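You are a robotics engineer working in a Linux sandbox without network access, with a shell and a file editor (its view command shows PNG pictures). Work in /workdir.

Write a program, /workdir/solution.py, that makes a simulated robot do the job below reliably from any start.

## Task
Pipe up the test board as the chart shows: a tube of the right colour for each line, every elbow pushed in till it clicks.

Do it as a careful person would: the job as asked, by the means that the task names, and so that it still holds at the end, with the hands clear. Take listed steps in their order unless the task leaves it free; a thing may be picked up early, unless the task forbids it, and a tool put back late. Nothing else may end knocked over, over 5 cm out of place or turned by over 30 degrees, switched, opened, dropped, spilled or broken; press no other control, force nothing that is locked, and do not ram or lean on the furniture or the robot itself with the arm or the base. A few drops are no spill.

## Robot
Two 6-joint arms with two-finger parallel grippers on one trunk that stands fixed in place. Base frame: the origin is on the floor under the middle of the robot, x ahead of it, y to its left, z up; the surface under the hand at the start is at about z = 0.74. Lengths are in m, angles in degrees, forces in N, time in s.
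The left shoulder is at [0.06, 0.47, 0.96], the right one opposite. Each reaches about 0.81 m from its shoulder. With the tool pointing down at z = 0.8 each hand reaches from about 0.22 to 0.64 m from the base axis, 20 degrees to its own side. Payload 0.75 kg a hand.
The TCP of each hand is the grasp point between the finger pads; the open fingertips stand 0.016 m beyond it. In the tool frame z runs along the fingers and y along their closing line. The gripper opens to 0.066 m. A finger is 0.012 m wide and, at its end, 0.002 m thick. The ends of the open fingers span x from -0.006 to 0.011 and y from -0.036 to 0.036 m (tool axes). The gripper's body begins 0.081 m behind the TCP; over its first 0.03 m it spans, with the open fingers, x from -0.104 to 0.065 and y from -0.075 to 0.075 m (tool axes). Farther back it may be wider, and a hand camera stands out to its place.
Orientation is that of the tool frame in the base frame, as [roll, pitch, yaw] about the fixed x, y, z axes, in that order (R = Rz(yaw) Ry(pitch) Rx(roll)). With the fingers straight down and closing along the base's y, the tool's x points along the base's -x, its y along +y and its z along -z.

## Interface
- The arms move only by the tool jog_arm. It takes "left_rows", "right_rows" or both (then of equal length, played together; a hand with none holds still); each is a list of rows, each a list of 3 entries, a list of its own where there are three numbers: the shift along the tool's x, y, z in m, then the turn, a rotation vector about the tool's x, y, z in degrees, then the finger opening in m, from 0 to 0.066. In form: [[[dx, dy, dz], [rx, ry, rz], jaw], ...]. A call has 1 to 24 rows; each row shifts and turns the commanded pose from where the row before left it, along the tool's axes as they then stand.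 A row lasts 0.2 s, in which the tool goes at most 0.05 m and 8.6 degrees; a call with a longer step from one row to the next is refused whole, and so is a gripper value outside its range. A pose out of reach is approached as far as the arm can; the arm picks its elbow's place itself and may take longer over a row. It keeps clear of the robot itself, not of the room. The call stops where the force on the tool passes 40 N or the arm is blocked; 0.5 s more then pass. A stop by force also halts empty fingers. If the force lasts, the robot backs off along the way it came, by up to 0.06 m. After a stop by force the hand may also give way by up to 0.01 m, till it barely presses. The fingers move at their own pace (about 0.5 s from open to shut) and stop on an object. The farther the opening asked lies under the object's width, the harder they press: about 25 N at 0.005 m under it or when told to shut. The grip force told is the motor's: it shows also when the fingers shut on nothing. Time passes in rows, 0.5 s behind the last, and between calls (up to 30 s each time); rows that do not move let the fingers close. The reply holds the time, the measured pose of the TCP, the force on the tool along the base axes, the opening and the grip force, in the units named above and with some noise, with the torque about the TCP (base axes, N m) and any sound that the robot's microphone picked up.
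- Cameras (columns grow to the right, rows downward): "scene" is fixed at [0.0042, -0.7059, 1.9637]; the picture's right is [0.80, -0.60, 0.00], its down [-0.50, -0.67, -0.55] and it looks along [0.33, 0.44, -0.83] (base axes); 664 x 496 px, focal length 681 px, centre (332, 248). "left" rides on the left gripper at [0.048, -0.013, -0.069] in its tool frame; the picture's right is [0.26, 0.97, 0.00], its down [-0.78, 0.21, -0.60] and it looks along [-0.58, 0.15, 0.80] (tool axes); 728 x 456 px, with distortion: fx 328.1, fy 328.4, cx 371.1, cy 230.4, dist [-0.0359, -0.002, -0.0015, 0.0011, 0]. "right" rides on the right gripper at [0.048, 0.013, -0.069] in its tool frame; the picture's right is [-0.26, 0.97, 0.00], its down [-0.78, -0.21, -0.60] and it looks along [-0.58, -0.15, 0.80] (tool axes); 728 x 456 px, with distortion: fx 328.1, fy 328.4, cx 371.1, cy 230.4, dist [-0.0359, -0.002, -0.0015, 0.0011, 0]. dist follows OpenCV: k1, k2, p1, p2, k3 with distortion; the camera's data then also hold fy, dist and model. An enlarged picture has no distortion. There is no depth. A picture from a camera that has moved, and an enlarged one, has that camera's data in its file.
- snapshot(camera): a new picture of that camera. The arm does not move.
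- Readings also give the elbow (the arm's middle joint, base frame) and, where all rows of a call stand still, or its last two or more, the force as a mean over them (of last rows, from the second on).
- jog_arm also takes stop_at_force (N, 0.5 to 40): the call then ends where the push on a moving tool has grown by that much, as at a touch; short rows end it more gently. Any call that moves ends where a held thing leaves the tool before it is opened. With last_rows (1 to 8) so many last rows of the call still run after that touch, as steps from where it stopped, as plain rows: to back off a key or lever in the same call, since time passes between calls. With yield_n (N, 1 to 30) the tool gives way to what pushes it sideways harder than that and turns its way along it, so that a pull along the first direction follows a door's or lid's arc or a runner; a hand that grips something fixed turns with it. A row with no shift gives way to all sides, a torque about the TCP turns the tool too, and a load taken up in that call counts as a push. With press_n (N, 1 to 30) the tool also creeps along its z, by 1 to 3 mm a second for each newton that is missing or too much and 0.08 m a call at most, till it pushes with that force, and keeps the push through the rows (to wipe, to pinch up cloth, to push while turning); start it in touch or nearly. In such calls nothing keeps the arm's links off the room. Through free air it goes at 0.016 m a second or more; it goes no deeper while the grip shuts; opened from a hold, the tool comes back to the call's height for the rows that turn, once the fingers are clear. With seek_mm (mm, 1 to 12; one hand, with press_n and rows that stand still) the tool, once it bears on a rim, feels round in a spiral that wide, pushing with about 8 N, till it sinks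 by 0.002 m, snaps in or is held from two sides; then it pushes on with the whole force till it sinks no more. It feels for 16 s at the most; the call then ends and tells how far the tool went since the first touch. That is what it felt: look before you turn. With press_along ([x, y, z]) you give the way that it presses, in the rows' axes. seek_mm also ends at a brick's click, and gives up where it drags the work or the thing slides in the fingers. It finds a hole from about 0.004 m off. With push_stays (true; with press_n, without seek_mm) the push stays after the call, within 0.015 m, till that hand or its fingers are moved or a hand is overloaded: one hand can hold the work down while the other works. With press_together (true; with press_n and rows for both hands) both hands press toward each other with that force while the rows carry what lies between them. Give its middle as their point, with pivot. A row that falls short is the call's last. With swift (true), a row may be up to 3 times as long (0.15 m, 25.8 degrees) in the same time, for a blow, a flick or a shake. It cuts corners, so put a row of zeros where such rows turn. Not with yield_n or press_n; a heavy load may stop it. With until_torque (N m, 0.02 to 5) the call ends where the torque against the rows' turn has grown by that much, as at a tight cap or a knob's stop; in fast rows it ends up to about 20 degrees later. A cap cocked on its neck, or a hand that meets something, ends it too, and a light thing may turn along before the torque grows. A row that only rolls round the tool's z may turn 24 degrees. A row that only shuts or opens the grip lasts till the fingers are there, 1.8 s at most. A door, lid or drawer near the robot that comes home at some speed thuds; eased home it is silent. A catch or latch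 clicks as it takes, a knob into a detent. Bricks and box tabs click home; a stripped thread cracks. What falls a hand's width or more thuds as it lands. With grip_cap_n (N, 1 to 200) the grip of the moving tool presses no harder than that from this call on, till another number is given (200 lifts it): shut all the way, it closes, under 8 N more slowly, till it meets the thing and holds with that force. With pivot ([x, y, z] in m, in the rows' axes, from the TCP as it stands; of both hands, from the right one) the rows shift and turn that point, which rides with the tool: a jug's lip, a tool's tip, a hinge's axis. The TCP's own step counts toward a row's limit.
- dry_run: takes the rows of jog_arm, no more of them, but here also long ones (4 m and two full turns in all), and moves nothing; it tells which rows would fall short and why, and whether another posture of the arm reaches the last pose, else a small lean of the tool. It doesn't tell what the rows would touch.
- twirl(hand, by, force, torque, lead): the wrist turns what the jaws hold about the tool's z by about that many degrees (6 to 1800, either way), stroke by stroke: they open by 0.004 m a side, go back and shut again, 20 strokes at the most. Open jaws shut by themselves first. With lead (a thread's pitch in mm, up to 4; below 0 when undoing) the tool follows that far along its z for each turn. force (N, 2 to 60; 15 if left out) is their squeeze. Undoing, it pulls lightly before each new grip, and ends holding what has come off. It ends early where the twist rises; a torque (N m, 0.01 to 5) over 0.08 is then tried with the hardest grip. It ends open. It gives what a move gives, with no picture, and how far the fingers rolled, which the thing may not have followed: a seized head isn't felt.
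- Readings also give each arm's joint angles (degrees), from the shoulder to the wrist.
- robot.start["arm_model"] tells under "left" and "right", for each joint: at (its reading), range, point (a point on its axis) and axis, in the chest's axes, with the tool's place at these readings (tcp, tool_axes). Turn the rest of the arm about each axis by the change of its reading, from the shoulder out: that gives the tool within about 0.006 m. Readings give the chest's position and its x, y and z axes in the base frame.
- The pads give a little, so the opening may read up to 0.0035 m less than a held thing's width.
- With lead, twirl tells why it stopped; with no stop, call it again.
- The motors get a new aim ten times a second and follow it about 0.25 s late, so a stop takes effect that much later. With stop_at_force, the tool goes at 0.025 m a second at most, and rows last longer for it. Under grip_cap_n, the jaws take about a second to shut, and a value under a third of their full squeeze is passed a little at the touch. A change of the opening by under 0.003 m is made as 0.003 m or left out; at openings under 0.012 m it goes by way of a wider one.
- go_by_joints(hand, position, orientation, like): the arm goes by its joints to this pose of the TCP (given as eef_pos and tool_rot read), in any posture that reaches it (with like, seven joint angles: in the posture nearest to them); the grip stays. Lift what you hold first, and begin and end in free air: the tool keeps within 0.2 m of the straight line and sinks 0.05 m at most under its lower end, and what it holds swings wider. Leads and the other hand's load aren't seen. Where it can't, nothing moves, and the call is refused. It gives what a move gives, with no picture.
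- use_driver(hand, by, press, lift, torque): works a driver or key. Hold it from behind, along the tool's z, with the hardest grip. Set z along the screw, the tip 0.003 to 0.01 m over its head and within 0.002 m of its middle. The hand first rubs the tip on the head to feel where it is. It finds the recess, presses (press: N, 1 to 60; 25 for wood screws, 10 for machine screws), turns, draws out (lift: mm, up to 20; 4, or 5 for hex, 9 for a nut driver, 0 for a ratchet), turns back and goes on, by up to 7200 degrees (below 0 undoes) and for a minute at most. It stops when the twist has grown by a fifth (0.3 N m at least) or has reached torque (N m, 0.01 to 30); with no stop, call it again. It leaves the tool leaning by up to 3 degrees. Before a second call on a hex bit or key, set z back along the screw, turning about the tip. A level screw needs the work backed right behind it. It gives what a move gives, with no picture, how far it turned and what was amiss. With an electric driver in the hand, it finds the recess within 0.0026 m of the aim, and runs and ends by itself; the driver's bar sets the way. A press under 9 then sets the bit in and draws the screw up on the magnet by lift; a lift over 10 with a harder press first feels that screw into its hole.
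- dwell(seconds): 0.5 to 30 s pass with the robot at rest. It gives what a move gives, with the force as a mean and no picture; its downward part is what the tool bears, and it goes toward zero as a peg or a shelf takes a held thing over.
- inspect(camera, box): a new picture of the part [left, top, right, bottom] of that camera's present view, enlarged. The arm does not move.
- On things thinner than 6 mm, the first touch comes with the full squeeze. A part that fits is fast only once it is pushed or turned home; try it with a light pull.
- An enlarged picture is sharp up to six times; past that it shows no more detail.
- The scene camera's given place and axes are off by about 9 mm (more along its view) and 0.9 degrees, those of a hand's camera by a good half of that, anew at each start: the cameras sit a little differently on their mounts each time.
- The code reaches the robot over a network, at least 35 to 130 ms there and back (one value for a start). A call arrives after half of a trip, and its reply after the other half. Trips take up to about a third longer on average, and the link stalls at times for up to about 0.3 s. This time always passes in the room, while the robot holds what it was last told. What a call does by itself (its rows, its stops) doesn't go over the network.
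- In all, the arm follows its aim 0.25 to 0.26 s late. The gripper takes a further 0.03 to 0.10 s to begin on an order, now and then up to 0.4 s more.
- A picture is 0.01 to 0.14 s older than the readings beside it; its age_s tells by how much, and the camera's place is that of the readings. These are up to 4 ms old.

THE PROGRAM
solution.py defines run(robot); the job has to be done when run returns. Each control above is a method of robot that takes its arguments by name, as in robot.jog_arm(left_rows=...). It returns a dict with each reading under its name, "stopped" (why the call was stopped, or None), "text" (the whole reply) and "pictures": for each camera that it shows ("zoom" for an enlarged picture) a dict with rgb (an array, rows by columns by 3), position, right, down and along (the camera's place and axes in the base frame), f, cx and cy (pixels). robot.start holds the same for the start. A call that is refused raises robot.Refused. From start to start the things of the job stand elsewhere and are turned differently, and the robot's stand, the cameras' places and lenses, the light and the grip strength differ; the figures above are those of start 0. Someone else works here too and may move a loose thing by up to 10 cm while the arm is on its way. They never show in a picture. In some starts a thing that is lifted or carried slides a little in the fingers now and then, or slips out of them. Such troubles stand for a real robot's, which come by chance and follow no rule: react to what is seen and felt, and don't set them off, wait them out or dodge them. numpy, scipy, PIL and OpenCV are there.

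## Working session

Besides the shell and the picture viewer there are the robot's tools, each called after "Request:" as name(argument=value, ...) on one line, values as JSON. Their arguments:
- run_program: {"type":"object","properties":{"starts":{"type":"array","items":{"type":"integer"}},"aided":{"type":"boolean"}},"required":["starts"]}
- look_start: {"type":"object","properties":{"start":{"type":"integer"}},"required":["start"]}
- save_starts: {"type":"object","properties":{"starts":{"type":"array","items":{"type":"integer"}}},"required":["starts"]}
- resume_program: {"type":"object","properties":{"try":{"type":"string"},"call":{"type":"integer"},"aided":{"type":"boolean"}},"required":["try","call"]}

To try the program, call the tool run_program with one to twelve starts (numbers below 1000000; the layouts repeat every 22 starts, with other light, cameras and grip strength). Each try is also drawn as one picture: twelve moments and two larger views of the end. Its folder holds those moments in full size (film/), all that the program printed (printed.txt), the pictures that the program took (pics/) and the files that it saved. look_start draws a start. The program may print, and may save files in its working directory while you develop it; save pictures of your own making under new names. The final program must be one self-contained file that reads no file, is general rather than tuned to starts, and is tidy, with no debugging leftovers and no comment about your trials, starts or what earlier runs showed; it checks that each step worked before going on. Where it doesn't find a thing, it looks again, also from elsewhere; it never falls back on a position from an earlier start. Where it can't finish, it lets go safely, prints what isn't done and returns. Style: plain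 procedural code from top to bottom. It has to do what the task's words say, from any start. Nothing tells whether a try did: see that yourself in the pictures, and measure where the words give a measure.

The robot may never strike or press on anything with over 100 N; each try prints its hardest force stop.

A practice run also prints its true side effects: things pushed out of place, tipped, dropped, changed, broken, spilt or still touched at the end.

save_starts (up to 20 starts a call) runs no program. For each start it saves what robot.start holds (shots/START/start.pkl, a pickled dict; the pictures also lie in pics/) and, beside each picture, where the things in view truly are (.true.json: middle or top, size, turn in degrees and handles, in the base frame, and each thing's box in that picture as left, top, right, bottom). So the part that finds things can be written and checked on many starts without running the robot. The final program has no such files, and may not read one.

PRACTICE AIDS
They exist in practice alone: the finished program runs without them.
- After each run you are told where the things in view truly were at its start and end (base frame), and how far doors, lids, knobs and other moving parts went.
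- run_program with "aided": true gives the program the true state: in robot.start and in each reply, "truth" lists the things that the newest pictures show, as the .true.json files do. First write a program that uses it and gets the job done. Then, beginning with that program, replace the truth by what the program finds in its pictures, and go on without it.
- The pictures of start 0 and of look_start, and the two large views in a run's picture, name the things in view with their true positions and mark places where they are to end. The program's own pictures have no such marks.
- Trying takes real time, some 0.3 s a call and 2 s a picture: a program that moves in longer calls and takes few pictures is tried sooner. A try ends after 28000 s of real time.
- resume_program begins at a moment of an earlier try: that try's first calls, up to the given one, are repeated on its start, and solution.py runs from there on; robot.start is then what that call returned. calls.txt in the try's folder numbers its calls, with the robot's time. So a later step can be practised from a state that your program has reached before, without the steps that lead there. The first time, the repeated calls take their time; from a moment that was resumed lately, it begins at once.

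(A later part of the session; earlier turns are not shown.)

```bash
cd /workdir && cat src/f_table.py src/f_z_chart.py src/h_pick.py
```

```text
# ---------------------------------------------------------------- finding the tubes on the table

def side_of_table(hand, step):
    """Points all over the part of the table that a hand picks from."""
    return lattice(np.array([0.48, -0.02 - 0.28 * SIDE[hand], TABLE_Z]), (0.27, 0.25, 0), step)[:, :, 0]


def unhidden(view):
    """The pixels of a hand's picture that its own open fingers leave free."""
    mask = np.ones(view.rgb.shape[:2], np.uint8)
    balls = hand_balls(view.hand, JAW_OPEN)[:FINGER_BALLS]
    middles = place(view.pose @ inverse(world.mount[view.hand]), balls[:, :3])
    for pixel, radius in zip(project(view, middles), (balls[:, 3] + 0.003) / pixel_size(view, middles)):
        cv2.circle(mask, pixel.astype(int).tolist(), int(radius), 0, -1)
    return mask


def look_over(hand, points, count, distance=0.34, facing=UP):
    """Pictures that between them show each point of a surface from several directions."""
    draw, lens = world.dice.uniform, world.lens[hand]
    aims = points[world.dice.integers(len(points), size=2000)]
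    poses = aim_camera(hand, aims, distance * draw(0.9, 1.15, 2000), draw(0, 55 + 50 * (1 - facing[2]), 2000) * DEG,
                       outward(hand, points.mean(axis=0)) + draw(-90, 90, 2000) * DEG, draw(-np.pi, np.pi, 2000), 0.4)
    q, margin = solve_joints(hand, poses)
    q = q[(margin > 8 * DEG) & (poses[:, 2, 3] > 0.92)][:500]
    q = q[gaps_at({hand: q}) > 0.03]
    cameras = camera_at(hand, q)
    pixels, sights = project(lens, points, cameras), points - cameras[:, None, :3, 3]
    worth = (in_picture(lens, pixels, 8) * sample(unhidden(lens), pixels)
             * np.clip(2 + 5 * (-unit(sights) @ facing - 0.9), 0, 1) * np.clip(3.5 - 2 * length(sights) / distance, 0, 1))
    seen, novelty, chosen = np.zeros(len(points)), np.ones(worth.shape), []
    for _ in range(count):
        n = np.argmax((worth * novelty) @ 0.55 ** seen)
        seen += worth[n] * novelty[n]
        novelty = np.minimum(novelty, 1 - worth[n] * np.maximum(0, 1 - angle_between(sights, sights[n]) / (25 * DEG)))
        chosen.append(q[n])
    views = []
    set_jaw(hand, JAW_OPEN)
    while chosen:
        if go({hand: chosen.pop(int(np.argmin(length(np.array(chosen) - joints(hand)))))}):
            views.append(snapshot(hand))
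    return views


def evidence(views, maps, points, prior=0.7):
    """The mean, over the views that show each point, of what their maps hold there."""
    total, count = 0, 0
    for view, image in zip(views, maps):
        pixels = project(view, points)
        values = sample(image, pixels) * in_picture(view, pixels)[..., None]
        total, count = total + values[..., 1:], count + values[..., :1]
    return total / (count + prior), count[..., 0]


def stack_maps(view, layers):
    """Maps for `evidence`: where the picture counts, and the layers there."""
    return np.float32(np.dstack([np.ones(view.rgb.shape[:2])] + layers) * unhidden(view)[..., None])


def colour_maps(views, colour):
    """For each view, how much each pixel looks like the middle of a tube, and of an elbow."""
    maps = []
    for view in views:
        pixels = np.dstack(np.meshgrid(*[np.linspace(0, size - 1, 16) for size in view.rgb.shape[1::-1]]))
        sights = rays(view, pixels)
        scale = (view.pose[2, 3] - TABLE_Z) / np.maximum(-sights[:, 2], 0.3) * (sights @ view.pose[:3, 2]) / view.focal[0]
        strength = colour_strength(view, colour)
        strength -= np.maximum(cv2.morphologyEx(strength, cv2.MORPH_OPEN, np.ones((41, 41))), -0.1)
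        depth = depth_in(stands_out(strength, 0.3)) * cv2.resize(scale.reshape(16, 16), view.rgb.shape[1::-1])
        maps.append(stack_maps(view, [cv2.GaussianBlur(np.clip((depth + 0.003) / 0.005, 0, 1), (0, 0), 0.7),
                                      np.clip((depth - 0.0028) / 0.003, 0, 1) * (depth < 0.012)]))
    return maps


def find_elbows(views, maps, ground):
    """Middles of the coloured lumps that the views show over the points `ground`."""
    near = np.any([(evidence(views, maps, ground + [0, 0, z])[0][..., 1] > 0.15) for z in (0.008, 0.02, 0.032)], axis=0)
    points = (ground[near][:, None] + lattice(0.022 * UP, (0.001, 0.001, 0.018), 0.002).reshape(-1, 3)).reshape(-1, 3)
    elbows, maps = [], [image.copy() for image in maps]
    while len(points):
        score = evidence(views, maps, points)[0][:, 1]
        if score.max() < 0.3:
            break
        gaps = length(points - points[score.argmax()])
        elbows.append(np.average(points, axis=0, weights=(gaps < 0.01) * np.maximum(score - 0.6 * score.max(), 0)))
        for view, image in zip(views, maps):
            cv2.circle(image, project(view, elbows[-1]).astype(int).tolist(),
                       int(0.016 / max(pixel_size(view, elbows[-1]), 1e-4)), (0.5, 0, 0), -1)
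        points = points[score > 0.25]
    return np.array(elbows).reshape(-1, 3)


STEP, STUB = 0.005, 0.02


def first_in_cell(states, size):
    """Which of the states are the first in their cell of a grid."""
    return np.sort(np.unique(np.floor(states / size) @ 331.0 ** np.arange(states.shape[1]), return_index=True)[1])


def trace(views, maps, start, ends):
    """For each of `ends`, the best line of the tube's colour to it from `start`, with its score."""
    heads = unit(lattice(0, (4, 4, 4), 1).reshape(-1, 3) + 0.01)
    lines, scores = (start + STUB * heads)[:, None], np.zeros(len(heads))
    bends = np.array([[0, 0]] + [[bend * np.cos(a), bend * np.sin(a)] for bend, count in ((0.16, 6), (0.4, 8), (0.8, 8), (1.5, 8))
                                 for a in np.arange(count) * 2 * np.pi / count])
    best = [(-np.inf, None)] * len(ends)
    for count in range(1, 50):
        aside = unit(np.cross(heads, UP + 0.001))
        onward = unit(heads[:, None] + bends @ np.stack([aside, np.cross(aside, heads)], axis=1))
        points = lines[:, -1:] + STEP * onward
        again = (length(points[:, :, None] - lines[:, None, :-3]) < 0.004).any(axis=2)
        total = (scores[:, None] + evidence(views, maps, points)[0] @ [1, -0.5] - 0.7 - 0.3 * length(bends) ** 1.3 - 0.7 * again
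                 - 300 * np.maximum(0, TABLE_Z - points[..., 2])).ravel()
        order, states = np.argsort(-total), np.concatenate([points, 0.005 * onward], axis=2).reshape(-1, 6)
        order = order[first_in_cell(states[order], 0.0028)]
        leaders = first_in_cell(states[order], 0.008)[:90]
        order = order[np.union1d(leaders, np.arange(min(50, len(order))))]
        lines = np.concatenate([lines[order // len(bends)], points.reshape(-1, 1, 3)[order]], axis=1)
        heads, scores = onward.reshape(-1, 3)[order], total[order]
        for n, end in enumerate(ends):
            arrived = (scores - 300 * np.maximum(0, length(lines[:, -1] + STUB * heads - end) - 0.007)
                       - 120 * np.abs(STUB + count * STEP + length(lines[:, -1] - end) - TUBE_LENGTH))
            if arrived.max() > best[n][0]:
                best[n] = arrived.max(), np.vstack([start, lines[arrived.argmax()], end])
    return best


def find_tubes(views, ground):
    """The loose tubes that the views show: colour, and middle line from elbow to elbow."""
    tubes = []
    for colour in COLOURS:
        maps = colour_maps(views, colour)
        elbows = find_elbows(views, maps, ground)
        found = [(score, a, b, line) for a in range(len(elbows))
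                 for b, (score, line) in enumerate(trace(views, maps, elbows[a], elbows)) if a != b and score > -14]
        used, taken = set(), np.zeros((1, 3))
        for score, a, b, line in sorted(found, key=lambda entry: -entry[0]):
            if not used & {a, b} and np.mean(length(line[:, None] - taken).min(axis=1) < 0.005) < 0.4:
                used, taken = used | {a, b}, np.vstack([taken, line])
                tubes.append(Record(colour=colour, line=line, score=score))
    return tubes


# ---------------------------------------------------------------- reading the chart

CHART_POINTS = 1.17 * PORT_POINTS  # the chart is an enlarged plan of the board


def chart_pose(spots):
    """The plane of a chart that stands at x, y from the board and is turned by z."""
    foot = frame(turn(2, spots[..., 2]), spots * [1, 1, 0] - PORT_HEIGHT * UP)
    return world.board @ foot @ frame(turn(0, 60 * DEG)) @ frame(origin=(0, 0.161, 0))


def find_chart(views, spot):
    """Where the chart stands, and the share of its circles that the views show there."""
    plane, maps = chart_pose(spot) @ np.diag([1.4, 1.4, 1.4, 1]), []
    for view in views:
        blank = np.ones(view.rgb.shape[:2], np.uint8)
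        pixels = project(view, place(plane, find_rings(view, plane, 0.25, 0.14, -1)))
        blank[tuple(pixels[in_picture(view, pixels)].round().astype(int).T[::-1])] = 0
        maps.append(cv2.distanceTransform(blank, cv2.DIST_L2, 5))
    for half, step, blur in (((0.18, 0.09, 0.12), 0.008, 9), ((0.012,) * 3, 0.002, 4)):
        spots = spot + lattice(0, half, step).reshape(-1, 3) * [1, 1, 4]
        near = [stack_maps(view, [np.exp(-(image / blur) ** 2)]) for view, image in zip(views, maps)]
        score = evidence(views, near, place(chart_pose(spots), CHART_POINTS), 0.3)[0].mean(axis=(1, 2))
        spot = spots[score.argmax()]
    return spot, score.max()


def line_costs(toll, cells):
    """For each two cells of a grid, the least toll of a line with few corners that joins them."""
    steps = [step for step in itertools.product((-1, 0, 1), repeat=2) if any(step)]
    cost = np.full((len(steps), len(cells)) + toll.shape, 1e4, np.float32)
    cost[:, np.arange(len(cells)), cells[:, 0], cells[:, 1]] = 0
    for _ in range(sum(toll.shape)):
        turned = cost.min(axis=0) + 3
        for n, step in enumerate(steps):
            onward = np.roll(np.minimum(cost[n], turned), step, axis=(1, 2)) + np.float32(np.hypot(*step) * toll)
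            cost[n] = np.minimum(cost[n], onward)
    return cost.min(axis=0)[:, cells[:, 0], cells[:, 1]]


def read_lines(views, chart):
    """The lines of the chart: colour and the two ports of each."""
    grid, lines = lattice(0, (0.16, 0.12, 0), 0.002)[:, :, 0], []
    gaps = length(grid - CHART_POINTS[:, None, None])
    maps = [stack_maps(view, [np.clip(colour_strength(view, colour) / 0.4, 0, 1) for colour in COLOURS]) for view in views]
    paints = np.clip(2 * evidence(views, maps, place(chart, grid), 0.1)[0] - 0.4, 0, 1)
    leaving = np.array([paints[(gap > 0.008) & (gap < 0.013)].sum(axis=0) for gap in gaps])
    for number, colour in enumerate(COLOURS):
        ends = np.nonzero((leaving.argmax(axis=1) == number) & (leaving.max(axis=1) > 0.6))[0]
        if 0 < len(ends) <= 8 and len(ends) % 2 == 0:
            toll = 0.01 + (gaps[ends].min(axis=0) > 0.009) * (3 - paints[..., number] - 2 * paints.max(axis=2))
            costs = line_costs(toll, np.array([np.unravel_index(gaps[n].argmin(), toll.shape) for n in ends]))
            pairings = np.array(list(itertools.permutations(range(len(ends))))).reshape(-1, len(ends) // 2, 2)
            total = costs[pairings[..., 0], pairings[..., 1]].sum(axis=1)
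            note(colour, np.unique(total.round(1))[:3], np.sort(leaving)[:, -1].min(), np.sort(leaving)[:, -2].max())
            lines += [Record(colour=colour, ports=[list(PORTS)[ends[n]] for n in pair]) for pair in pairings[total.argmin()]]
    return lines


def read_chart():
    """Find the chart and read it, from more sides if it does not show every port on one line."""
    spot = np.array([0, 0.2, 0])
    for hand in 2 * HANDS[::-1]:
        park(OTHER[hand])
        chart = chart_pose(spot)
        views = look_over(hand, place(chart, lattice(0, (0.22, 0.12, 0), 0.04).reshape(-1, 3)), 5, 0.38, chart[:3, 2])
        found, share = find_chart(views, spot)
        if share > 0.5:
            spot, lines = found, read_lines(views, chart_pose(found))
            if sorted(port for line in lines for port in line.ports) == sorted(PORTS):
                world.chart = chart_pose(spot), (-0.21, -0.17, -0.3), (0.225, 0.15, 0)
                return lines
    raise Setback("the chart could not be read")


# ---------------------------------------------------------------- picking a tube up

PICK_JAW = 0.022


def survey(hand):
    """Find the loose tubes on a hand's side: where they were last, or else all over it."""
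    park(OTHER[hand])
    aims, ground = (side_of_table(hand, step).reshape(-1, 3) for step in (0.03, 0.004))
    known = world.tubes[hand]
    if known:
        lines = np.vstack([tube.line[::3] for tube in known])
        aims = aims[length(aims[:, None, :2] - lines[:, :2]).min(axis=1) < 0.05]
    views = look_over(hand, aims, 7 if known else 10)
    world.tubes[hand] = find_tubes(views, ground[room_distance(ground + 0.025 * UP) > 0.003])
    world.last_survey = hand
    note("tubes", hand, *[f"{tube.colour}:{tube.score:.0f}" for tube in world.tubes[hand]])
    if known and len(world.tubes[hand]) < len(known):
        world.tubes[hand] = []
        survey(hand)


def tube_balls(tubes):
    """Balls that fill tubes and their elbows."""
    middles = np.vstack([tube.line for tube in tubes])
    return middles, np.concatenate([np.r_[0.014, np.full(len(tube.line) - 2, 0.0025), 0.014] for tube in tubes])


def burden(tube, tubes):
    """How many of the other tubes lie on this one."""
    own, count = tube_balls([tube]), 0
    for other in tubes:
        middles, radii = tube_balls([other])
        offsets = middles - own[0][:, None]
        over = length(offsets[..., :2]) < np.maximum(radii, own[1][:, None]) + 0.002
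        count += other is not tube and bool(np.any(over & (offsets[..., 2] > 0.0005)))
    return count


def finger_costs(hand, poses, jaws, others):
    """How much the balls `others` are in the way of a hand that comes down to poses and closes."""
    gaps = []
    for back, jaw in [(0.04, jaws[0]), (0.02, jaws[0])] + [(0, jaw) for jaw in jaws]:
        balls = hand_balls(hand, jaw)
        gaps.append(ball_gaps((place(backed_off(poses, back), balls[:, :3]), balls[:, 3]), others))
    return 400 * np.maximum(0, 0.004 - np.min(gaps, axis=0))


def tube_grasp(hand, tube, tubes):
    """The best way to pinch a tube near one of its elbows."""
    line = tube.line.copy()
    line[2:-2] = (line[1:-3] + 2 * line[2:-2] + line[3:-1]) / 4
    choices = []
    for path in (line, line[::-1]):
        for n in range(4, 22):
            along = unit(path[n + 1] - path[n - 1])
            across = unit(np.cross(along, UP))
            pitch, lean, flip = (v.ravel() * DEG for v in np.meshgrid(np.arange(-45, 46, 15), np.arange(-30, 31, 15), [0, 180]))
            rot = np.column_stack([along, across, np.cross(along, across)]) @ turn(0, lean) @ turn(1, pitch) @ turn(2, flip)
            poses = frame(rot, path[n] - (TIP - 0.007) * rot[..., 2])
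            balls = hand_balls(hand, PICK_JAW)
            sunk = np.maximum(0, TABLE_Z - (place(poses, balls[:, :3])[..., 2] - balls[:, 3]).min(axis=1))
            poses = backed_off(poses, sunk / np.maximum(-rot[:, 2, 2], 0.3))
            cost = (abs(STUB + (n - 1) * STEP - 0.05) / 0.03 + 300 * max(0, 0.04 - length(path[n] - path[0]))
                    + 1.5 * angle_between(path[n + 2] - path[n], path[n] - path[n - 2]) + 1.5 * pitch ** 2 + lean ** 2
                    + 2 * (1 + rot[:, 2, 2]) + 0.3 * (flip > 0) + 150 * sunk + 1500 * np.maximum(0, sunk - 0.006)
                    + posture_cost(hand, poses)[1] + posture_cost(hand, shifted(poses, 0.05 * UP))[1])
            middles, radii = tube_balls(tubes)
            foreign = (length(middles - path[n]) > 0.02) | (length(middles[:, None] - path[n - 3:n + 6]).min(axis=1) > 0.002)
            for k in np.argsort(cost)[:4]:
                if np.isfinite(cost[k]):
                    gap = room_gaps(arm_balls(hand, solve_joints(hand, shifted(poses[k], 0.01 * UP))[0], PICK_JAW))
                    total = (cost[k] + 600 * max(0, 0.006 - gap) + world.dice.uniform(0, 0.1 + world.mishaps)
                             + finger_costs(hand, poses[k], (PICK_JAW, 0.012, 0.004), (middles[foreign], radii[foreign])))
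                    choices.append(Record(cost=total, pose=poses[k], path=path, at=n, low=sunk[k] > 0.003))
    return min(choices, key=lambda choice: choice.cost, default=Record(cost=np.inf))


def tube_offset(hand, colour, grasp):
    """How far to the side of the fingers' middle the hand's camera sees the tube; None if it is gone."""
    view = close_up(hand, grasp.path[grasp.at], 0.04)
    if view is None:
        return 0
    shifts = np.arange(-0.008, 0.0081, 0.0005)
    points = grasp.path[grasp.at - 2:grasp.at + 3] + shifts[:, None, None] * grasp.pose[:3, 1]
    depth = np.minimum(thickness([view], colour, points)[0], 0.002).mean(axis=1)
    note("offset", shifts[depth.argmax()], depth.max(), image=view.rgb[..., ::-1])
    return shifts[depth.argmax()] if depth.max() > -0.001 else None


def pick(hand, tube, grasp):
    """Pinch a tube, and peel it off the table till it hangs from the hand."""
    set_jaw(hand, PICK_JAW)
    travel(hand, backed_off(grasp.pose, 0.06))
    glide(hand, backed_off(grasp.pose, 0.025), stride=0.02)
    offset = tube_offset(hand, tube.colour, grasp)
    if offset is None:
        glide(hand, backed_off(grasp.pose, 0.06))
        raise Setback("the tube is no longer where it was")
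    pose = shifted(grasp.pose, offset * grasp.pose[:3, 1])
    settle(hand, backed_off(pose, 0.015), 0.002, 2)
    glide(hand, shifted(pose, -0.002 * grasp.low * UP), stride=0.008)
    note("down", place(inverse(pose), tool(hand)[:3, 3]), grasp.low, grasp.cost)
    set_jaw(hand, 0)
    spot = place(inverse(tool(hand)), grasp.path[grasp.at]) * [1, 0, 1]
    if not 0.001 < opening(hand) < 0.0045:
        let_go(hand)
        raise Setback("the fingers missed the tube")
    along = unit(tool(hand)[:3, :3].T @ (grasp.path[grasp.at + 1] - grasp.path[grasp.at - 1]))
    grip = Record(kind="tube", outlet=spot + 0.02 * along, stub=place(inverse(tool(hand)), grasp.path[0]))
    glide(hand, shifted(tool(hand), 0.05 * UP), stride=0.015)
    draw, far = world.dice.uniform, grasp.path[-1]
    spots = draw([0.3, -0.3, 0], [0.6, 0.3, 0], (3000, 3)) + [0, -0.2 * SIDE[hand], TABLE_Z + 0.33]
    poses = tool_pose(spots, draw(0, 70, 3000) * DEG, outward(hand, far) + draw(-1, 1, 3000), draw(-np.pi, np.pi, 3000))
    lower = posture_cost(hand, shifted(poses, -0.14 * UP))[1]
    costs = 25 * length((spots - far)[:, :2]) + lower + (poses[:, :3, :3] @ along)[:, 2]
    top = go_to_first(((n, {hand: solve_joints(hand, shifted(poses[n], -0.14 * UP))[0]})
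                       for n, _ in best_postures({hand: poses}, costs)), "lift the tube", stride=0.025)
    glide(hand, poses[top], stride=0.02)
    world.grip[hand], world.hanging = grip, (STEP * grasp.at - TUBE_LENGTH + 0.015) * UP
    check_grips()


def present(hand):
    """Hold the tube over the board, with its short end toward the other hand."""
    draw, stub = world.dice.uniform, world.grip[hand].stub
    spots = meeting_points(3000)
    poses = tool_pose(spots, draw(20, 100, 3000) * DEG, outward(hand, spots.mean(axis=0)) + draw(-1, 1, 3000), draw(-np.pi, np.pi, 3000))
    poses = shifted(poses, spots - place(poses, stub))
    wanted = unit(world.shoulder[OTHER[hand]] - spots.mean(axis=0) + 0.3 * UP)
    go_to_first(best_postures({hand: poses}, 2 * angle_between(poses[:, :3, :3] @ stub - poses[:, :3, 2] * TIP, wanted) ** 2),
                "show the tube", stride=0.025)
    return place(tool(hand), stub)
```

```bash
cd /workdir && cat src/g_take.py
```

```text
# ---------------------------------------------------------------- taking an elbow in the air

WIDTH = {"body": 0.013, "stem": 0.006, "tube": 0.004}


def pause(seconds):
    take_readings(world.robot.dwell(seconds=seconds))


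def body_grasps(leans):
    """Tool poses, in an elbow's frame, that hold its body and leave the stem on the camera's side."""
    rot = turn(1, leans) @ turn(2, np.where(leans > 0, np.pi, 0))
    return frame(rot, -0.007 * rot[..., 2])


def stem_grasps():
    """Tool poses, in an elbow's frame, that hold its stem, and how much less good each one is."""
    slants, bearings, rolls = (v.ravel() * DEG for v in np.meshgrid([20, 40, 60, 80], np.arange(0, 360, 30), [180, 0]))
    rot = turn(2, bearings) @ turn(1, np.pi + slants) @ turn(2, rolls)
    return (frame(rot, [0, 0, 0.0268] - (0.013 - 0.003 * np.sin(slants))[:, None] * rot[..., 2]),
            np.abs(slants - 40 * DEG) + 0.6 * (rolls == 0))


def backed_off(pose, distance):
    return shifted(pose, -np.asarray(distance)[..., None] * pose[..., :3, 2])


def view_postures(hand, point, distance, eyes_before=(), dip=15, fixed={}):
    """Postures from which a camera sees a point, about `dip` degrees below it and from a new side."""
    draw, grip = world.dice.uniform, world.grip[hand]
    poses = aim_camera(hand, point, distance * draw(0.85, 1.15, 4000), draw(10, 105, 4000) * DEG,
                       outward(hand, point) + draw(-100, 100, 4000) * DEG, draw(-np.pi, np.pi, 4000),
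                       0.3, draw(-0.65, 0.65, (4000, 1)) if grip else 0)
    eyes = (poses @ world.mount[hand])[:, :3, 3]
    costs = 3 * (np.arcsin(unit(eyes - point)[:, 2]) - dip * DEG) ** 2
    if grip:
        own = place(poses @ grip.elbow, [(0, 0, 0), (0, 0, 0.015), OUTLET]) - eyes[:, None]
        costs += 30 * np.maximum(0, 18 * DEG - angle_between(own, (point - eyes)[:, None]).min(axis=1))
    for eye in eyes_before:
        costs += 3 * np.maximum(0, np.abs(unit(point - eyes) @ unit(point - eye)) - 0.65)
    other = arm_balls(OTHER[hand], fixed.get(OTHER[hand], joints(OTHER[hand])))
    for n, goals in best_postures({hand: poses}, costs, 0.025, fixed):
        sight = np.linspace(eyes[n], point + 0.03 * unit(eyes[n] - point), 20), np.linspace(0.005, 0.012, 20)
        if ball_gaps(sight, other) > 0:
            yield n, goals


def look_at(hand, point, distance, eyes_before=(), dip=15):
    go_to_first(view_postures(hand, point, distance, eyes_before, dip), "look at the elbow")
    return snapshot(hand)


def eye(hand):
    return camera_at(hand, joints(hand))[:3, 3]


def thickness(views, colour, points):
    """For each view, how deep the points lie within what has that colour."""
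    depths = []
    for view in views:
        pixels = project(view, points)
        depth = sample(depth_in(has_colour(view, colour)), pixels) * pixel_size(view, points)
        depths.append(np.where(in_picture(view, pixels), depth, -0.01))
    return np.array(depths)


def lattice(middle, half, step):
    return middle + np.stack(np.meshgrid(*[np.arange(-h, h + step / 2, step) for h in half], indexing="ij"), axis=-1)


def find_bulk(views, colour, points):
    """The middle of the elbow that the views show among the points, if they do show one."""
    depths = thickness(views, colour, points)
    score = np.sort(np.minimum(depths, 0.016 - depths), axis=0)[max(0, len(views) - 3)]
    if score.max() < 0.0035:
        return None
    return points[(score > 0.003) & (length(points - points[score.argmax()]) < 0.018)].mean(axis=0)


def wait_till_still(hand, colour, point):
    """A close picture of a hanging elbow once it has stopped swinging."""
    for _ in range(8):
        views = [close_up(hand, point, 0.05)]
        for _ in range(2):
            time.sleep(0.15)
            views.append(close_up(hand, point, 0.05))
        if views[0] is None:
            break
        scale = pixel_size(views[0], point)
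        depths = [depth_in(has_colour(view, colour)) * scale for view in views]
        swing = max(np.abs(depth - depths[0])[depths[0] > 0.003].max(initial=0) for depth in depths[1:])
        note("swing", swing)
        if swing < 0.0012:
            return views[-1]
        pause(np.clip(swing * 2000, 3, 15))
    raise Setback("the elbow does not come to rest")


def find_hanging(hand, colour, middle, half):
    """The pose of an elbow that hangs somewhere about `middle`, and points of the tube near it."""
    points = lattice(middle, half, 0.003).reshape(-1, 3)
    views, details, spot = [], [], None
    for _ in range(6):
        views.append(look_at(hand, middle if spot is None else spot, 0.27 if spot is None else 0.18,
                             [view.pose[:3, 3] for view in views[-2:]]))
        if len(views) == 1:
            wait_till_still(hand, colour, middle)
            views = [snapshot(hand)]
        spot = find_bulk(views[-4:], colour, points) if len(views) > 1 else None
        details.append(spot is not None and close_up(hand, spot, 0.04) or views[-1])
        if spot is not None and len(views) > 2:
            elbow, cost = match_elbow(details[-3:], colour, any_way_round(spot))
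            elbow, share = sharpen_elbow(details[-3:], colour, elbow)
            note("hanging", cost, share, elbow[:3, 3], "stem", elbow[:3, 2], "arm", elbow[:3, 0], views=details[-3:], elbow=elbow)
            if share > 0.55:
                around = lattice(spot + [0, 0, 0.02], (0.06, 0.06, 0.07), 0.0025).reshape(-1, 3)
                around = around[ray_free(elbow, around)]
                return elbow, around[thickness(views[-3:], colour, around).min(axis=0) > 0]
    raise Setback("the hanging elbow was not found")


def ray_free(elbow, points):
    return length(points - place(elbow, BULK)) > 0.022


def arrange(taker, shown, elbows, show_costs, grasps, grasp_costs, jaw, upward=3):
    """Choose among poses of the holding hand, each with the elbow's pose, and among grasps for the other."""
    holder = OTHER[taker]
    held, held_cost = posture_cost(holder, shown)
    held_cost = show_costs + np.where(show_costs < 0, 0, held_cost + 0.15 * length(held - joints(holder)))
    usable = np.nonzero(np.isfinite(held_cost))[0]
    poses = elbows[usable, None] @ grasps
    (at, at_cost), (before, before_cost) = posture_cost(taker, poses), posture_cost(taker, backed_off(poses, 0.05))
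    cost = grasp_costs + at_cost + before_cost + upward * np.maximum(0, poses[..., 2, 2]) + held_cost[usable, None]
    order = np.argsort(cost, axis=None)[:min(np.isfinite(cost).sum(), 3000)]
    for first in range(0, len(order), 100):
        m, g = np.unravel_index(order[first:first + 100], cost.shape)
        near, far = ({holder: held[usable[m]], taker: q[m, g]} for q in (at, before))
        bodies = [(middles[:, FINGER_BALLS:], radii[FINGER_BALLS:]) for middles, radii in (arm_balls(hand, near[hand]) for hand in HANDS)]
        free = ((gaps_at(near, {taker: jaw}) > 0.0025) & (gaps_at(far, {taker: jaw}) > 0.012) & (ball_gaps(*bodies) > 0.012)
                & (np.minimum(*[room_gaps(balls) for balls in bodies]) > 0.04) & (load_slack(far) > 0))
        if free.any():
            n = free.argmax()
            note("arranged", usable[m[n]], g[n], cost[m[n], g[n]], "taker z", poses[m[n], g[n], :3, 2], "holder z", shown[usable[m[n]], :3, 2])
            return usable[m[n]], grasps[g[n]]
    raise Setback("no way to take the elbow was found")


def meeting_points(count, low=False):
    """Places over the board where both hands can work on an elbow; low ones for a hanging end."""
    if world.anchor is not None:
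        return world.anchor + world.dice.uniform([-0.14, -0.14, 0.07], [0.06, 0.14, 0.19], (count, 3))
    return world.dice.uniform([0.34, -0.09, 1.07], [0.47, 0.09, 1.17], (count, 3)) - 0.18 * low * UP


def tube_costs(hand, grasps, jaw, tube):
    """How much the tube, given as points in the elbow's frame, is in the way of each grasp."""
    if not len(tube):
        return np.zeros(len(grasps))
    tube = tube[::len(tube) // 150 + 1]
    balls = hand_balls(hand, jaw)
    gaps = np.min([ball_gaps((place(backed_off(grasps, back), balls[:, :3]), balls[:, 3]), (tube, np.zeros(len(tube))))
                   for back in (0, 0.015, 0.03, 0.05)], axis=0)
    return 500 * np.maximum(0, 0.004 - gaps)


def refit(views, colour, expected):
    """The pose of an elbow that is about as expected, and the share of its outline that fits."""
    stray = world.dice.normal(0, [0.25] * 3 + [0.002] * 3, (40, 6))
    elbow, cost = match_elbow(views, colour, expected @ nudge(stray), dark=0)
    elbow, share = sharpen_elbow(views, colour, elbow)
    note("refit", cost, share, "shift", (inverse(expected) @ elbow)[:3, 3] * 1000, "turn", rotvec(expected[:3, :3].T @ elbow[:3, :3]) / DEG, views=views, elbow=elbow)
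    return elbow, share


def held_elbow(hand):
    return tool(hand) @ world.grip[hand].elbow


def hold(hand, kind, elbow):
    world.grip[hand] = Record(kind=kind, elbow=elbow, outlet=place(elbow, OUTLET))


def check_grips():
    for hand in HANDS:
        if world.grip[hand] and opening(hand) < WIDTH[world.grip[hand].kind] - 0.0032:
            world.grip[hand] = None
            raise Setback(f"the tube slipped out of the {hand} hand")


def views_of_held(holder):
    return [close_up(hand, place(held_elbow(holder), [0, 0, 0.012]), 0.03) for hand in HANDS]


def see_held(holder, views):
    """Measure anew how the elbow sits in a hand."""
    check_grips()
    views = [view for view in views if view]
    elbow, share = sharpen_elbow(views, world.colour, held_elbow(holder))
    note("held", share, "shift", (inverse(held_elbow(holder)) @ elbow)[:3, 3] * 1000, "turn", rotvec(held_elbow(holder)[:3, :3].T @ elbow[:3, :3]) / DEG, views=views, elbow=elbow)
    if share < 0.8:
        elbow, share = max((elbow, share), refit(views, world.colour, held_elbow(holder)), key=lambda fit: fit[1])
    if share < 0.3:
        raise Setback("the elbow is not in the fingers as it should be")
    hold(holder, world.grip[holder].kind, inverse(tool(holder)) @ elbow)


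def close_on(taker, aim, grasp, kind):
    """Go in from where the hand waits, and close on the elbow whose pose `aim` gives."""
    note("far", views=[v for v in (close_up(h, aim()[:3, 3], 0.05) for h in HANDS) if v], elbow=aim())
    glide(taker, backed_off(aim() @ grasp, 0.012), stride=0.015)
    settle(taker, backed_off(aim() @ grasp, 0.012), 0.002, 2)
    note("near", views=[v for v in (close_up(h, aim()[:3, 3], 0.05) for h in HANDS) if v], elbow=aim())
    glide(taker, aim() @ grasp, stride=0.008)
    note("settled", settle(taker, aim() @ grasp, 0.0013, 3))
    expected = inverse(tool(taker)) @ aim()
    note("at", views=[v for v in (close_up(h, aim()[:3, 3], 0.05) for h in HANDS) if v], elbow=aim())
    set_jaw(taker, 0)
    note("opening", opening(taker))
    if not -0.0028 < opening(taker) - WIDTH[kind] < 0.0012:
        let_go(taker)
        raise Setback("the fingers missed the elbow")
    expected[1, 3] = 0
    hold(taker, kind, expected)


def let_go(hand, back=0.05):
    """Open a hand and draw it back along its fingers."""
    set_jaw(hand, min(opening(hand) + 0.014, JAW_OPEN))
    world.grip[hand] = None
    for distance in (back, 0.6 * back, 0.3 * back):
        path = straight(hand, backed_off(tool(hand), distance))
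        if path is not None:
            return follow({hand: path}, stride=0.02)


def take_free_end(taker, kind, grasps, costs, middle, reach):
    """Take an elbow that hangs, or sticks out, from the other hand within `reach` of `middle`."""
    holder, jaw = OTHER[taker], WIDTH[kind] + 0.022
    hangs = world.grip[holder].kind != "tube"
    for _ in range(5):
        check_grips()
        elbow, tube = find_hanging(taker, world.colour, middle, (reach,) * 3)
        now = tool(holder)
        if hangs:
            world.hanging = elbow[:3, 3] - outlet(holder, joints(holder))
        in_way = tube_costs(taker, grasps, jaw, place(inverse(elbow), tube))
        swivel, lean = turn(2, world.dice.uniform(-np.pi, np.pi, 2000)), world.dice.normal(0, [0.4, 0.4, 0], (2000, 3))
        spots = meeting_points(2000, hangs)
        swivel[0], lean[0], spots[0] = np.eye(3), 0, elbow[:3, 3]
        turned = swivel @ Rotation.from_rotvec(lean).as_matrix()
        carried = swivel if hangs else turned
        shown = frame(turned @ now[:3, :3], spots - carried @ (elbow[:3, 3] - now[:3, 3]))
        elbows = frame(carried @ elbow[:3, :3], spots)
        choice, grasp = arrange(taker, shown, elbows, np.append(-1.5, length(lean[1:])), grasps, costs + in_way, jaw,
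                                0.5 if hangs else 3)
        if choice == 0:
            set_jaw(taker, jaw)
            travel(taker, backed_off(elbow @ grasp, 0.05))
            return close_on(taker, lambda: shifted(elbow, tool(holder)[:3, 3] - now[:3, 3]), grasp, kind)
        park(taker)
        travel(holder, shown[choice], stride=0.02)
        middle, reach = place(elbows[choice], BULK), 0.06
    raise Setback("the elbow does not hang as needed")


def take_over(taker, kind, grasps, costs):
    """Take the elbow out of the other hand."""
    holder, jaw = OTHER[taker], WIDTH[kind] + 0.018
    set_jaw(taker, jaw)
    look_at(taker, held_elbow(holder)[:3, 3], 0.17, [eye(holder)])
    see_held(holder, views_of_held(holder))
    elbows = frame(Rotation.random(6000, random_state=world.dice).as_matrix(), meeting_points(6000))
    shown = elbows @ inverse(world.grip[holder].elbow)
    toward = -UP if world.anchor is None else unit(world.anchor - elbows[:, :3, 3])
    choice, grasp = arrange(taker, shown, elbows, 1 - np.sum(elbows[:, :3, 0] * toward, axis=1), grasps, costs, jaw)
    waiting = backed_off(elbows[choice] @ grasp, 0.05)
    if not go({holder: solve_joints(holder, shown[choice])[0], taker: solve_joints(taker, waiting)[0]}, stride=0.03):
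        park(taker)
        travel(holder, shown[choice], stride=0.03)
        travel(taker, waiting)
    see_held(holder, views_of_held(holder))
    close_on(taker, lambda: held_elbow(holder), grasp, kind)
    let_go(holder)
```

```bash
cd /workdir && cat src/i_insert.py src/y_note.py src/z_main.py; cat dev/harness.py dev/full.sh dev/multi.sh dev/sum.py
```

```text
# ---------------------------------------------------------------- pushing an elbow home

STIFFNESS = np.array([240, 240, 240, 90, 90, 30])  # of the joints, in N m per radian
SEATED = 0.0134  # how far the stem goes in
BEARINGS = np.arange(0, 360, 5) * DEG
LEANS = np.array([30, 35, 40]) * DEG
FLAT = np.array([1.0, 1.0, 0.0])


def mouth(port):
    return place(world.board, PORTS[port])


def seatings(hand, port, elbow):
    """Tool poses that seat an elbow, held as given, in a port, one for each bearing of its arm; and their costs."""
    seats = frame(turn(2, BEARINGS) @ turn(0, np.pi), mouth(port) + (STEM_TIP[2] - SEATED) * UP)
    poses = seats @ inverse(elbow)
    q, costs = posture_cost(hand, poses)
    middles, radii = arm_balls(hand, q, 0.026)
    gaps = room_distance(middles) - radii
    costs = costs + posture_cost(hand, shifted(poses, 0.04 * UP))[1] + 300 * np.maximum(0, 0.012 - gaps[:, FINGER_BALLS:].min(axis=1))
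    tube = place(seats, np.linspace([0.01, 0, 0], [0.07, 0, 0], 13))
    for other in PORTS:
        if other != port:
            near = np.exp(-(length((tube - mouth(other))[..., :2]) / 0.015) ** 2) * np.linspace(1, 0.3, 13)
            costs = costs + (1 if other in world.filled else 2) * near.max(axis=1)
    return poses, np.where(gaps.min(axis=1) > -0.002, costs, np.inf)


def seating_cost(hand, port, elbow):
    return seatings(hand, port, elbow)[1].min()


def stretch():
    """Draw the tube straight between the hands, to take out the bends that it has kept."""
    draw = world.dice
    middles, rot = draw.uniform([0.33, -0.06, 0.92], [0.5, 0.06, 1.15], (20000, 3)), Rotation.random(20000, random_state=draw).as_matrix()
    poses, costs = {}, 0
    for hand, way in zip(HANDS, (0, np.pi)):
        awry = draw.normal(0, 0.3, (20000, 3)) * [0, 1, 1]
        end = frame(rot @ turn(2, way), middles) @ frame(turn(0, draw.uniform(-np.pi, np.pi, 20000)), (0.0015 - SPAN / 2, 0, 0))
        poses[hand] = end @ frame(Rotation.from_rotvec(awry).as_matrix()) @ inverse(frame(origin=OUTLET)) @ inverse(world.grip[hand].elbow)
        costs = costs + 2 * length(awry) ** 2
    world.span = SPAN
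    go_to_first(best_postures(poses, costs), "straighten the tube", stride=0.025)
    world.span = SPAN - 0.015


def over_port(hand, port):
    """Bring the elbow over a port, with the other hand's camera on it; returns the bearing of its arm."""
    poses, costs = seatings(hand, port, world.grip[hand].elbow)
    point = mouth(port) + 0.03 * UP

    def choices():
        for n in np.argsort(costs + world.dice.uniform(0, 0.1 + world.mishaps, len(costs)))[:30]:
            if np.isfinite(costs[n]):
                q = solve_joints(hand, shifted(poses[n], (SEATED + 0.04) * UP))[0]
                views = view_postures(OTHER[hand], point, 0.22, [camera_at(hand, q)[:3, 3]], 35, {hand: q})
                for _, goals in itertools.islice(views, 1):
                    yield n, goals
    return BEARINGS[go_to_first(choices(), "port " + port, stride=0.03)]


def aligned_on(view, port):
    """A view, shifted so that the port's ring is exactly where the board's plan has it."""
    if view is not None:
        rings = find_rings(view, frame(origin=mouth(port)), 0.016, 0.016, 0, 0.0004)
        note("ring", view.hand, rings[length(rings) < 0.004] * 1000)
        for ring in rings[length(rings) < 0.004][:1]:
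            view.pose = shifted(view.pose, -ring)
    return view


def stem_tip(hand, port):
    """Where the tip of the held elbow's stem is, from a port's mouth."""
    return place(held_elbow(hand), STEM_TIP) - mouth(port)


def upright(hand, port, offset):
    """The tool pose that holds the elbow upright with the stem's tip at `offset` from a port's mouth."""
    elbow = frame(turn(2, world.bearing) @ turn(0, np.pi), mouth(port) + offset + STEM_TIP[2] * UP)
    return elbow @ inverse(world.grip[hand].elbow)


def press(hand, port, offset, force):
    """Bring the stem's tip to `offset` and lean on it with a force; True if that made it click."""
    q, further = (solve_joints(hand, upright(hand, port, offset + way * unit(force)))[0] for way in (0, 0.002))
    tips = place(forward(hand, q + np.vstack([np.zeros(6), 1e-5 * np.eye(6)])) @ world.grip[hand].elbow, STEM_TIP)
    lean = (tips[1:] - tips[0]) @ force / 1e-5 / STIFFNESS
    lead = STICTION * np.clip((further - joints(hand)) / (0.15 * DEG), -1, 1) * np.any(force)
    reply = send({hand: (q - world.offset[hand] + sag(hand, q) + lead + lean)[None]}, stride=0.004, rest=1)
    note("press", offset * 1000, force, "tip", stem_tip(hand, port) * 1000, reply[hand + "_ft_force"])
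    if reply["stopped"]:
        raise Setback("the arm was stopped: " + reply["stopped"])
    check_grips()
    return "snap" in str(reply.get("heard"))


def feel_for_bore(hand, port, spot, stray):
    """Set the stem down at a spot on a port's rim and slide it to and fro till it sinks in."""
    for height in (0.007, 0.003, 0.002, 0.002, 0.002):
        glide(hand, upright(hand, port, spot + height * UP), stride=0.006)
        if height < 0.005 and length((stem_tip(hand, port) - spot)[:2]) < 0.0015:
            break
    note("above", spot * 1000, stem_tip(hand, port) * 1000)
    press(hand, port, stem_tip(hand, port) * FLAT, -3 * UP)
    for sweep in range(6):
        tip = stem_tip(hand, port)
        if tip[2] < -0.0022:
            return length(tip[:2]) < 0.0045
        if sweep == 5 or tip[2] > 0.002 and sweep > 1:
            return False
        through = world.dice.normal(0, stray * (sweep > 0), 3) * FLAT
        way = unit(through - tip * FLAT) * (length(tip[:2]) > 0.0015 or sweep > 0)
        press(hand, port, through + 0.001 * way + min(tip[2], 0) * UP, 1.5 * way - 4.5 * UP)


def push_home(hand, port):
    """Push straight down with a growing force till the elbow clicks."""
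    over = stem_tip(hand, port) * FLAT
    for force in (6, 10, 13, 16, 20, 24, 28):
        clicked = press(hand, port, over + stem_tip(hand, port)[2] * UP, -force * UP)
        if clicked or force >= 10 and stem_tip(hand, port)[2] > -0.004:
            break
    press(hand, port, stem_tip(hand, port), np.zeros(3))
    return clicked


def insert(hand, port):
    """Put the held elbow's stem into a port and push it home."""
    world.bearing = over_port(hand, port)
    see_held(hand, views_of_held(hand))
    for attempt in range(7):
        if attempt % 3 == 0:
            glide(hand, upright(hand, port, 0.014 * UP), stride=0.01)
            see_held(hand, [aligned_on(close_up(side, mouth(port) + 0.018 * UP, 0.04), port) for side in HANDS])
        spot = 0.006 * (attempt % 3 > 0) * turn(2, attempt * 100 * DEG)[:, 0]
        if feel_for_bore(hand, port, spot, 0.001 + 0.0002 * attempt) and push_home(hand, port):
            return
        glide(hand, upright(hand, port, stem_tip(hand, port) * FLAT + 0.008 * UP), stride=0.006)
    glide(hand, shifted(tool(hand), 0.04 * UP), stride=0.02)
    raise Setback(f"the elbow did not click into port {port}")


def leave(hand, port):
    """Let go of a seated elbow and rise from it."""
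    set_jaw(hand, 0.026)
    world.grip[hand] = None
    world.filled.add(port)
    glide(hand, shifted(tool(hand), 0.05 * UP), stride=0.02)


def note(*words, views=None, elbow=None, image=None):
    import draw, pickle
    robot = world.robot
    if not hasattr(robot, "say"):
        return print(*words)
    robot.say(*[np.round(w, 4) if isinstance(w, (float, np.floating, np.ndarray)) else w for w in words])
    if views:
        cv2.imwrite(f"n{robot.n:04d}_{words[0]}.jpg", np.hstack([draw.overlay(v, elbow) for v in views]))
        pickle.dump(([dict(vars(v), rgb=cv2.imencode(".jpg", v.rgb, [1, 97, cv2.IMWRITE_JPEG_SAMPLING_FACTOR, 0x111111])[1]) for v in views], elbow, world.colour),
                    open(f"v{robot.n:04d}_{words[0]}.pkl", "wb"))
    if image is not None:
        cv2.imwrite(f"n{robot.n:04d}_{words[0]}.jpg", image)


def checkpoint():
    import harness, sys
    robot = world.robot
    if hasattr(robot, "say"):
        robot.say("== step", {h: g and g.kind for h, g in world.grip.items()}, "anchor" * (world.anchor is not None), len(world.filled))
        harness.save(sys.modules["sol"], f"cp{robot.n:04d}.pkl")
        robot.steps += 1
        if robot.stop():
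            raise SystemError("dev stop")


# ---------------------------------------------------------------- the job

def park(hand):
    travel(hand, tool_pose([0.33, -0.42 * SIDE[hand], 1.02], 10 * DEG, 0, 0))


def seating_grasps(hand, port):
    """The grasps on an elbow's body with which a hand can seat it in a port, and their costs."""
    grasps = body_grasps(LEANS)
    return grasps, np.array([seating_cost(hand, port, inverse(grasp)) for grasp in grasps])


def inserter_for(line, picker):
    """The hand that is to push a line's elbows in: the one that reaches both its ports the better."""
    return min(HANDS, key=lambda hand: sum(seating_grasps(hand, port)[1].min() for port in line.ports) + 0.3 * (hand == picker))


def take_short_end(picker, inserter, port):
    taker, middle = OTHER[picker], present(picker)
    if taker == inserter:
        grasps, costs = seating_grasps(inserter, port)
        others = body_grasps(np.array([-110, -80, -50, -25, 20, 60, 85, 110]) * DEG)
        take_free_end(taker, "body", np.concatenate([grasps, others]), np.append(costs - costs.min(), [2.5] * len(others)), middle, 0.06)
    else:
        take_free_end(taker, "stem", *stem_grasps(), middle, 0.06)
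    let_go(picker)
    world.hanging = -0.24 * UP


def take_other_end(helper):
    holder = OTHER[helper]
    take_free_end(helper, "stem", *stem_grasps(), outlet(holder, joints(holder)) - 0.2 * UP, 0.085)


def next_tube(lines):
    """The hand, tube, grasp and line to go on with: a tube that lies on top and is easy to take."""
    options = []
    for hand in HANDS:
        tubes = world.tubes[hand]
        for tube in tubes:
            wanted = [line for line in lines if line.colour == tube.colour]
            if wanted:
                grasp = tube_grasp(hand, tube, tubes)
                cost = grasp.cost + 4 * burden(tube, tubes) + max(0, -tube.score - 5) + 0.5 * lines.index(wanted[0])
                options.append((cost, hand, tube, grasp, wanted[0]))
    return min(options, key=lambda option: option[0])[1:]


def fetch_tube():
    """Choose the next tube and its line, and pick it up."""
    for hand in HANDS:
        if hand in world.unsure:
            survey(hand)
            world.unsure.discard(hand)
    hand, tube, grasp, line = next_tube(world.lines)
    if hand != world.last_survey:
        world.unsure.add(hand)
        return
    line.inserter = inserter_for(line, hand)
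    line.ports.sort(key=lambda port: length(mouth(port)[:2] - [0.35, 0]))
    note("next", hand, line, grasp.cost, burden(tube, world.tubes[hand]))
    world.line, world.colour, world.last_survey = line, line.colour, None
    park(OTHER[hand])
    pick(hand, tube, grasp)
    world.tubes[hand].remove(tube)


def seat(line):
    """Seat the elbow that the inserter holds in the line's next port."""
    port = next(port for port in line.ports if port not in world.filled)
    insert(line.inserter, port)
    leave(line.inserter, port)
    if world.filled.issuperset(line.ports):
        world.lines.remove(line)
        world.anchor = None
    else:
        world.anchor = mouth(port) + (STEM_TIP[2] - SEATED) * UP


def next_step():
    """Do what comes next, going by what the hands hold."""
    check_grips()
    holders = [hand for hand in HANDS if world.grip[hand]]
    if not holders:
        return fetch_tube()
    line = world.line
    inserter, helper = line.inserter, OTHER[line.inserter]
    port = next(port for port in line.ports if port not in world.filled)
    if world.grip[holders[0]].kind == "tube":
        take_short_end(holders[0], inserter, port)
    elif len(holders) == 2:
        if not world.mishaps:
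            stretch()
        seat(line)
    elif holders == [helper]:
        take_over(inserter, "body", *seating_grasps(inserter, port))
    elif seating_cost(inserter, port, world.grip[inserter].elbow) > seating_grasps(inserter, port)[1].min() + 2:
        take_over(helper, "stem", *stem_grasps())
    elif world.anchor is None:
        take_other_end(helper)
    else:
        seat(line)


def begin(robot):
    start = robot.start
    world.robot = robot
    world.shoulder = {hand: np.round(start["chest position"], 3) + start["arm_model"][hand]["point"][1] for hand in HANDS}
    world.offset = {hand: np.zeros(6) for hand in HANDS}
    world.mount = {hand: nominal_mount(hand) for hand in HANDS}
    world.calibration = np.zeros(28)
    world.board = frame(turn(2, -np.pi / 2), [0.46, -0.03, TABLE_Z + PORT_HEIGHT])
    world.chart = chart_pose(np.array([0, 0.17, 0])), (-0.36, -0.17, -0.3), (0.36, 0.15, 0)
    world.read = {}
    world.dice = np.random.default_rng(0)
    world.grip = {hand: None for hand in HANDS}
    world.tubes = {hand: [] for hand in HANDS}
    world.anchor, world.span, world.filled, world.mishaps = None, SPAN - 0.015, set(), 0
    world.unsure, world.last_survey = set(HANDS), None
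    take_readings(start)
    world.command = dict(world.read)
    world.jaw = {hand: JAW_OPEN for hand in HANDS}
    world.camera_bias = {hand: start["pictures"][hand]["position"] - (tool(hand) @ world.mount[hand])[:3, 3]
                         for hand in HANDS}
    world.lens = {hand: make_view(hand, start["pictures"][hand]) for hand in HANDS}


def work():
    while world.lines:
        checkpoint()
        try:
            next_step()
            world.mishaps = 0
        except Setback as setback:
            note("SETBACK", setback)
            world.mishaps += 1
            if world.mishaps > 3 or world.anchor is not None and not any(world.grip.values()):
                raise


def run(robot):
    begin(robot)
    calibrate()
    world.lines = read_chart()
    work()
"""Dev helpers: load the parts into one module, log calls, keep checkpoints."""
import glob, pickle, sys, time, types, traceback, os, copy
import numpy as np
np.set_printoptions(precision=4,suppress=True,linewidth=200)
def source(): return ''.join(open(f).read() for f in sorted(glob.glob('/workdir/src/*.py')))
def load(text=None):
    m=types.ModuleType('sol'); sys.modules['sol']=m
    if text is None:
        for f in sorted(glob.glob('/workdir/src/*.py')): exec(compile(open(f).read(),f,'exec'),m.__dict__)
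    else: exec(compile(text,'program.py','exec'),m.__dict__)
    return m
class Proxy:
    def __init__(s,robot,base=0):
        s.robot=robot; s.start=robot.start; s.Refused=robot.Refused; s.n=base; s.f=open('log.txt','w',buffering=1); s.last=None; s.t=0; s.trace=(); s.stop=lambda:False; s.rec=open('rec.pkl','wb'); s.steps=0
    def say(s,*a): print(f'[{s.n} {s.t:.0f}s]',*a,file=s.f)
    def __getattr__(s,name):
        def call(**kw):
            r=getattr(s.robot,name)(**kw); s.n+=1; s.last=r; s.t=r.get('t',s.t)
            extra={k:v for k,v in r.items() if k not in('text','pictures','truth','t','taken') and v is not None and not k.startswith(('left_','right_','chest')) and 'allow a turn' not in k and 'times; it has' not in k and 'stops so far' not in k}
            if extra: s.say('   reply:',extra)
            if name=='jog_arm':
                m=sys.modules['sol']; pickle.dump(dict(n=s.n,kw=kw,r={k:v for k,v in r.items() if k not in('pictures','truth','text')},cmd=dict(m.world.command)),s.rec); s.rec.flush()
            if s.trace and name not in('snapshot','inspect'):
                m=sys.modules['sol']
                for h in s.trace: s.say('  ',name,h,'pos',np.array(r[h+'_eef_pos']),'cmd',m.forward(h,m.world.command[h])[:3,3],'F',r[h+'_ft_force'],'M',r[h+'_moment'],'op',r[h+'_opening'],r[h+'_grasp_force'])
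            return r
        return call
def save(m,name):
    w={k:v for k,v in m.world.__dict__.items() if k!='robot'}; w['calls']=m.world.robot.n
    pickle.dump(w,open(name,'wb'))
def restore(m,path,robot=None):
    w=pickle.load(open(path,'rb')); m.world.__dict__.update(dict(dice=np.random.default_rng(0),grip={'left':None,'right':None},anchor=None)); m.world.__dict__.update(w)
    if robot is not None: m.world.robot=Proxy(robot,w['calls']); return m.world.robot
def drive(robot,cp=None,stop=None,after=None):
    """Run the parts from the start or from a checkpoint; the program text is kept in the try's folder."""
    open('program.py','w').write(source()); m=load(); t0=time.time()
    P=restore(m,cp,robot) if cp else Proxy(robot)
    if stop: P.stop=lambda:stop(m.world,P)
    try:
        if cp: m.take_readings(robot.start); (after or (lambda m:m.work()))(m)
        else: m.run(P)
    except Exception as e:
        P.say(traceback.format_exc()); print('ended by',repr(e)[:200])
    save(m,'end.pkl'); print('filled',len(m.world.filled),'mishaps',m.world.mishaps,'calls',P.n,'real',round(time.time()-t0))
def load_views(path):
    import cv2
    vs,elbow,colour=pickle.load(open(path,'rb'))
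    return [types.SimpleNamespace(**dict(v,rgb=cv2.imdecode(v['rgb'],1))) for v in vs],elbow,colour
def auto(robot):
    """the newest checkpoint that goes with the moment resumed"""
    import re
    s=robot.start; best=None
    for d in sorted(glob.glob('/workdir/runs/*_start'+os.getcwd().split('_start')[-1].split('_')[0]))[::-1]:
        for f in glob.glob(d+'/cp*.pkl'):
            w=pickle.load(open(f,'rb'))
            gap=sum(np.abs(np.array(w['reply'][h+'_eef_pos'])-s[h+'_eef_pos']).sum() for h in('left','right'))+0.001*abs(w['reply']['t']-s['t'])
            if best is None or gap<best[0]-1e-9: best=gap,f
        if best and best[0]<0.003: break
    print('from',best); return best[1]
#!/bin/bash
cat > /workdir/solution.py <<EOT
import sys; sys.path.insert(0,'/workdir/dev')
from harness import *
def run(robot):
    drive(robot,stop=lambda w,P:${1:-False})
EOT
#!/bin/bash
# multi.sh: solution.py that goes on from the checkpoint whose state matches robot.start (see harness.auto)
cat > /workdir/solution.py <<EOT
import sys; sys.path.insert(0,'/workdir/dev')
from harness import *
def run(robot):
    drive(robot,auto(robot),stop=lambda w,P:${1:-False})
EOT
"""sum.py RUN...: short account of tries"""
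import sys,re,glob
for pat in sys.argv[1:]:
  for d in sorted(glob.glob(f'/workdir/runs/{pat}*'),key=lambda d:(d.split('/')[-1][:3],int(d.split('start')[-1]))):
    out=[]; presses=above=0; n0=0
    for l in open(d+'/log.txt'):
        m=re.match(r'\[(\d+) \d+s\] +(\S+) ?(.*)',l)
        if not m:
            if re.match(r'\S*(Error|Setback|error)',l): out.append('\n  !!'+l.strip()[:100])
            continue
        n,k,r=m.groups()
        if k=='next': out.append(f'\n  {n} '+r.split()[0][0]+':'+re.search(r"colour='(\w+)'",r)[1]+re.search(r"ports=(\[.*?\])",r)[1].replace("'",'').replace(' ','')+re.search(r"inserter='(\w)",r)[1])
        elif k=='tubes': out.append('{'+re.sub(r'([a-z])[a-z]+',r'\1',r).replace(':','')+'}')
        elif k=='==':
            g=re.findall(r": '?(\w)",r); out.append(f'|{n}'+''.join(g).replace('N','-')+('a' if 'anchor' in r else ''))
        elif k=='hanging': out.append('h'+f'{float(r.split()[1]):.2f}'[1:])
        elif k=='above': above+=1
        elif k=='press': presses+=1
        elif k=='reply:' and 'stops so far' not in r[:20]:
            if 'snap' in r: out.append(f'SNAP({above}/{presses})'); above=presses=0
            elif not(out and 'reach' in out[-1] and 'reach' in r): out.append(f'<{n} {r[:50]}>')
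        elif k=='SETBACK': out.append(f'<<{n} {r}>>'); above=presses=0
        elif k.isupper(): out.append(f'<{n} {k} {r[:60]}>')
    print(d.split('/')[-1],' '.join(out))
```

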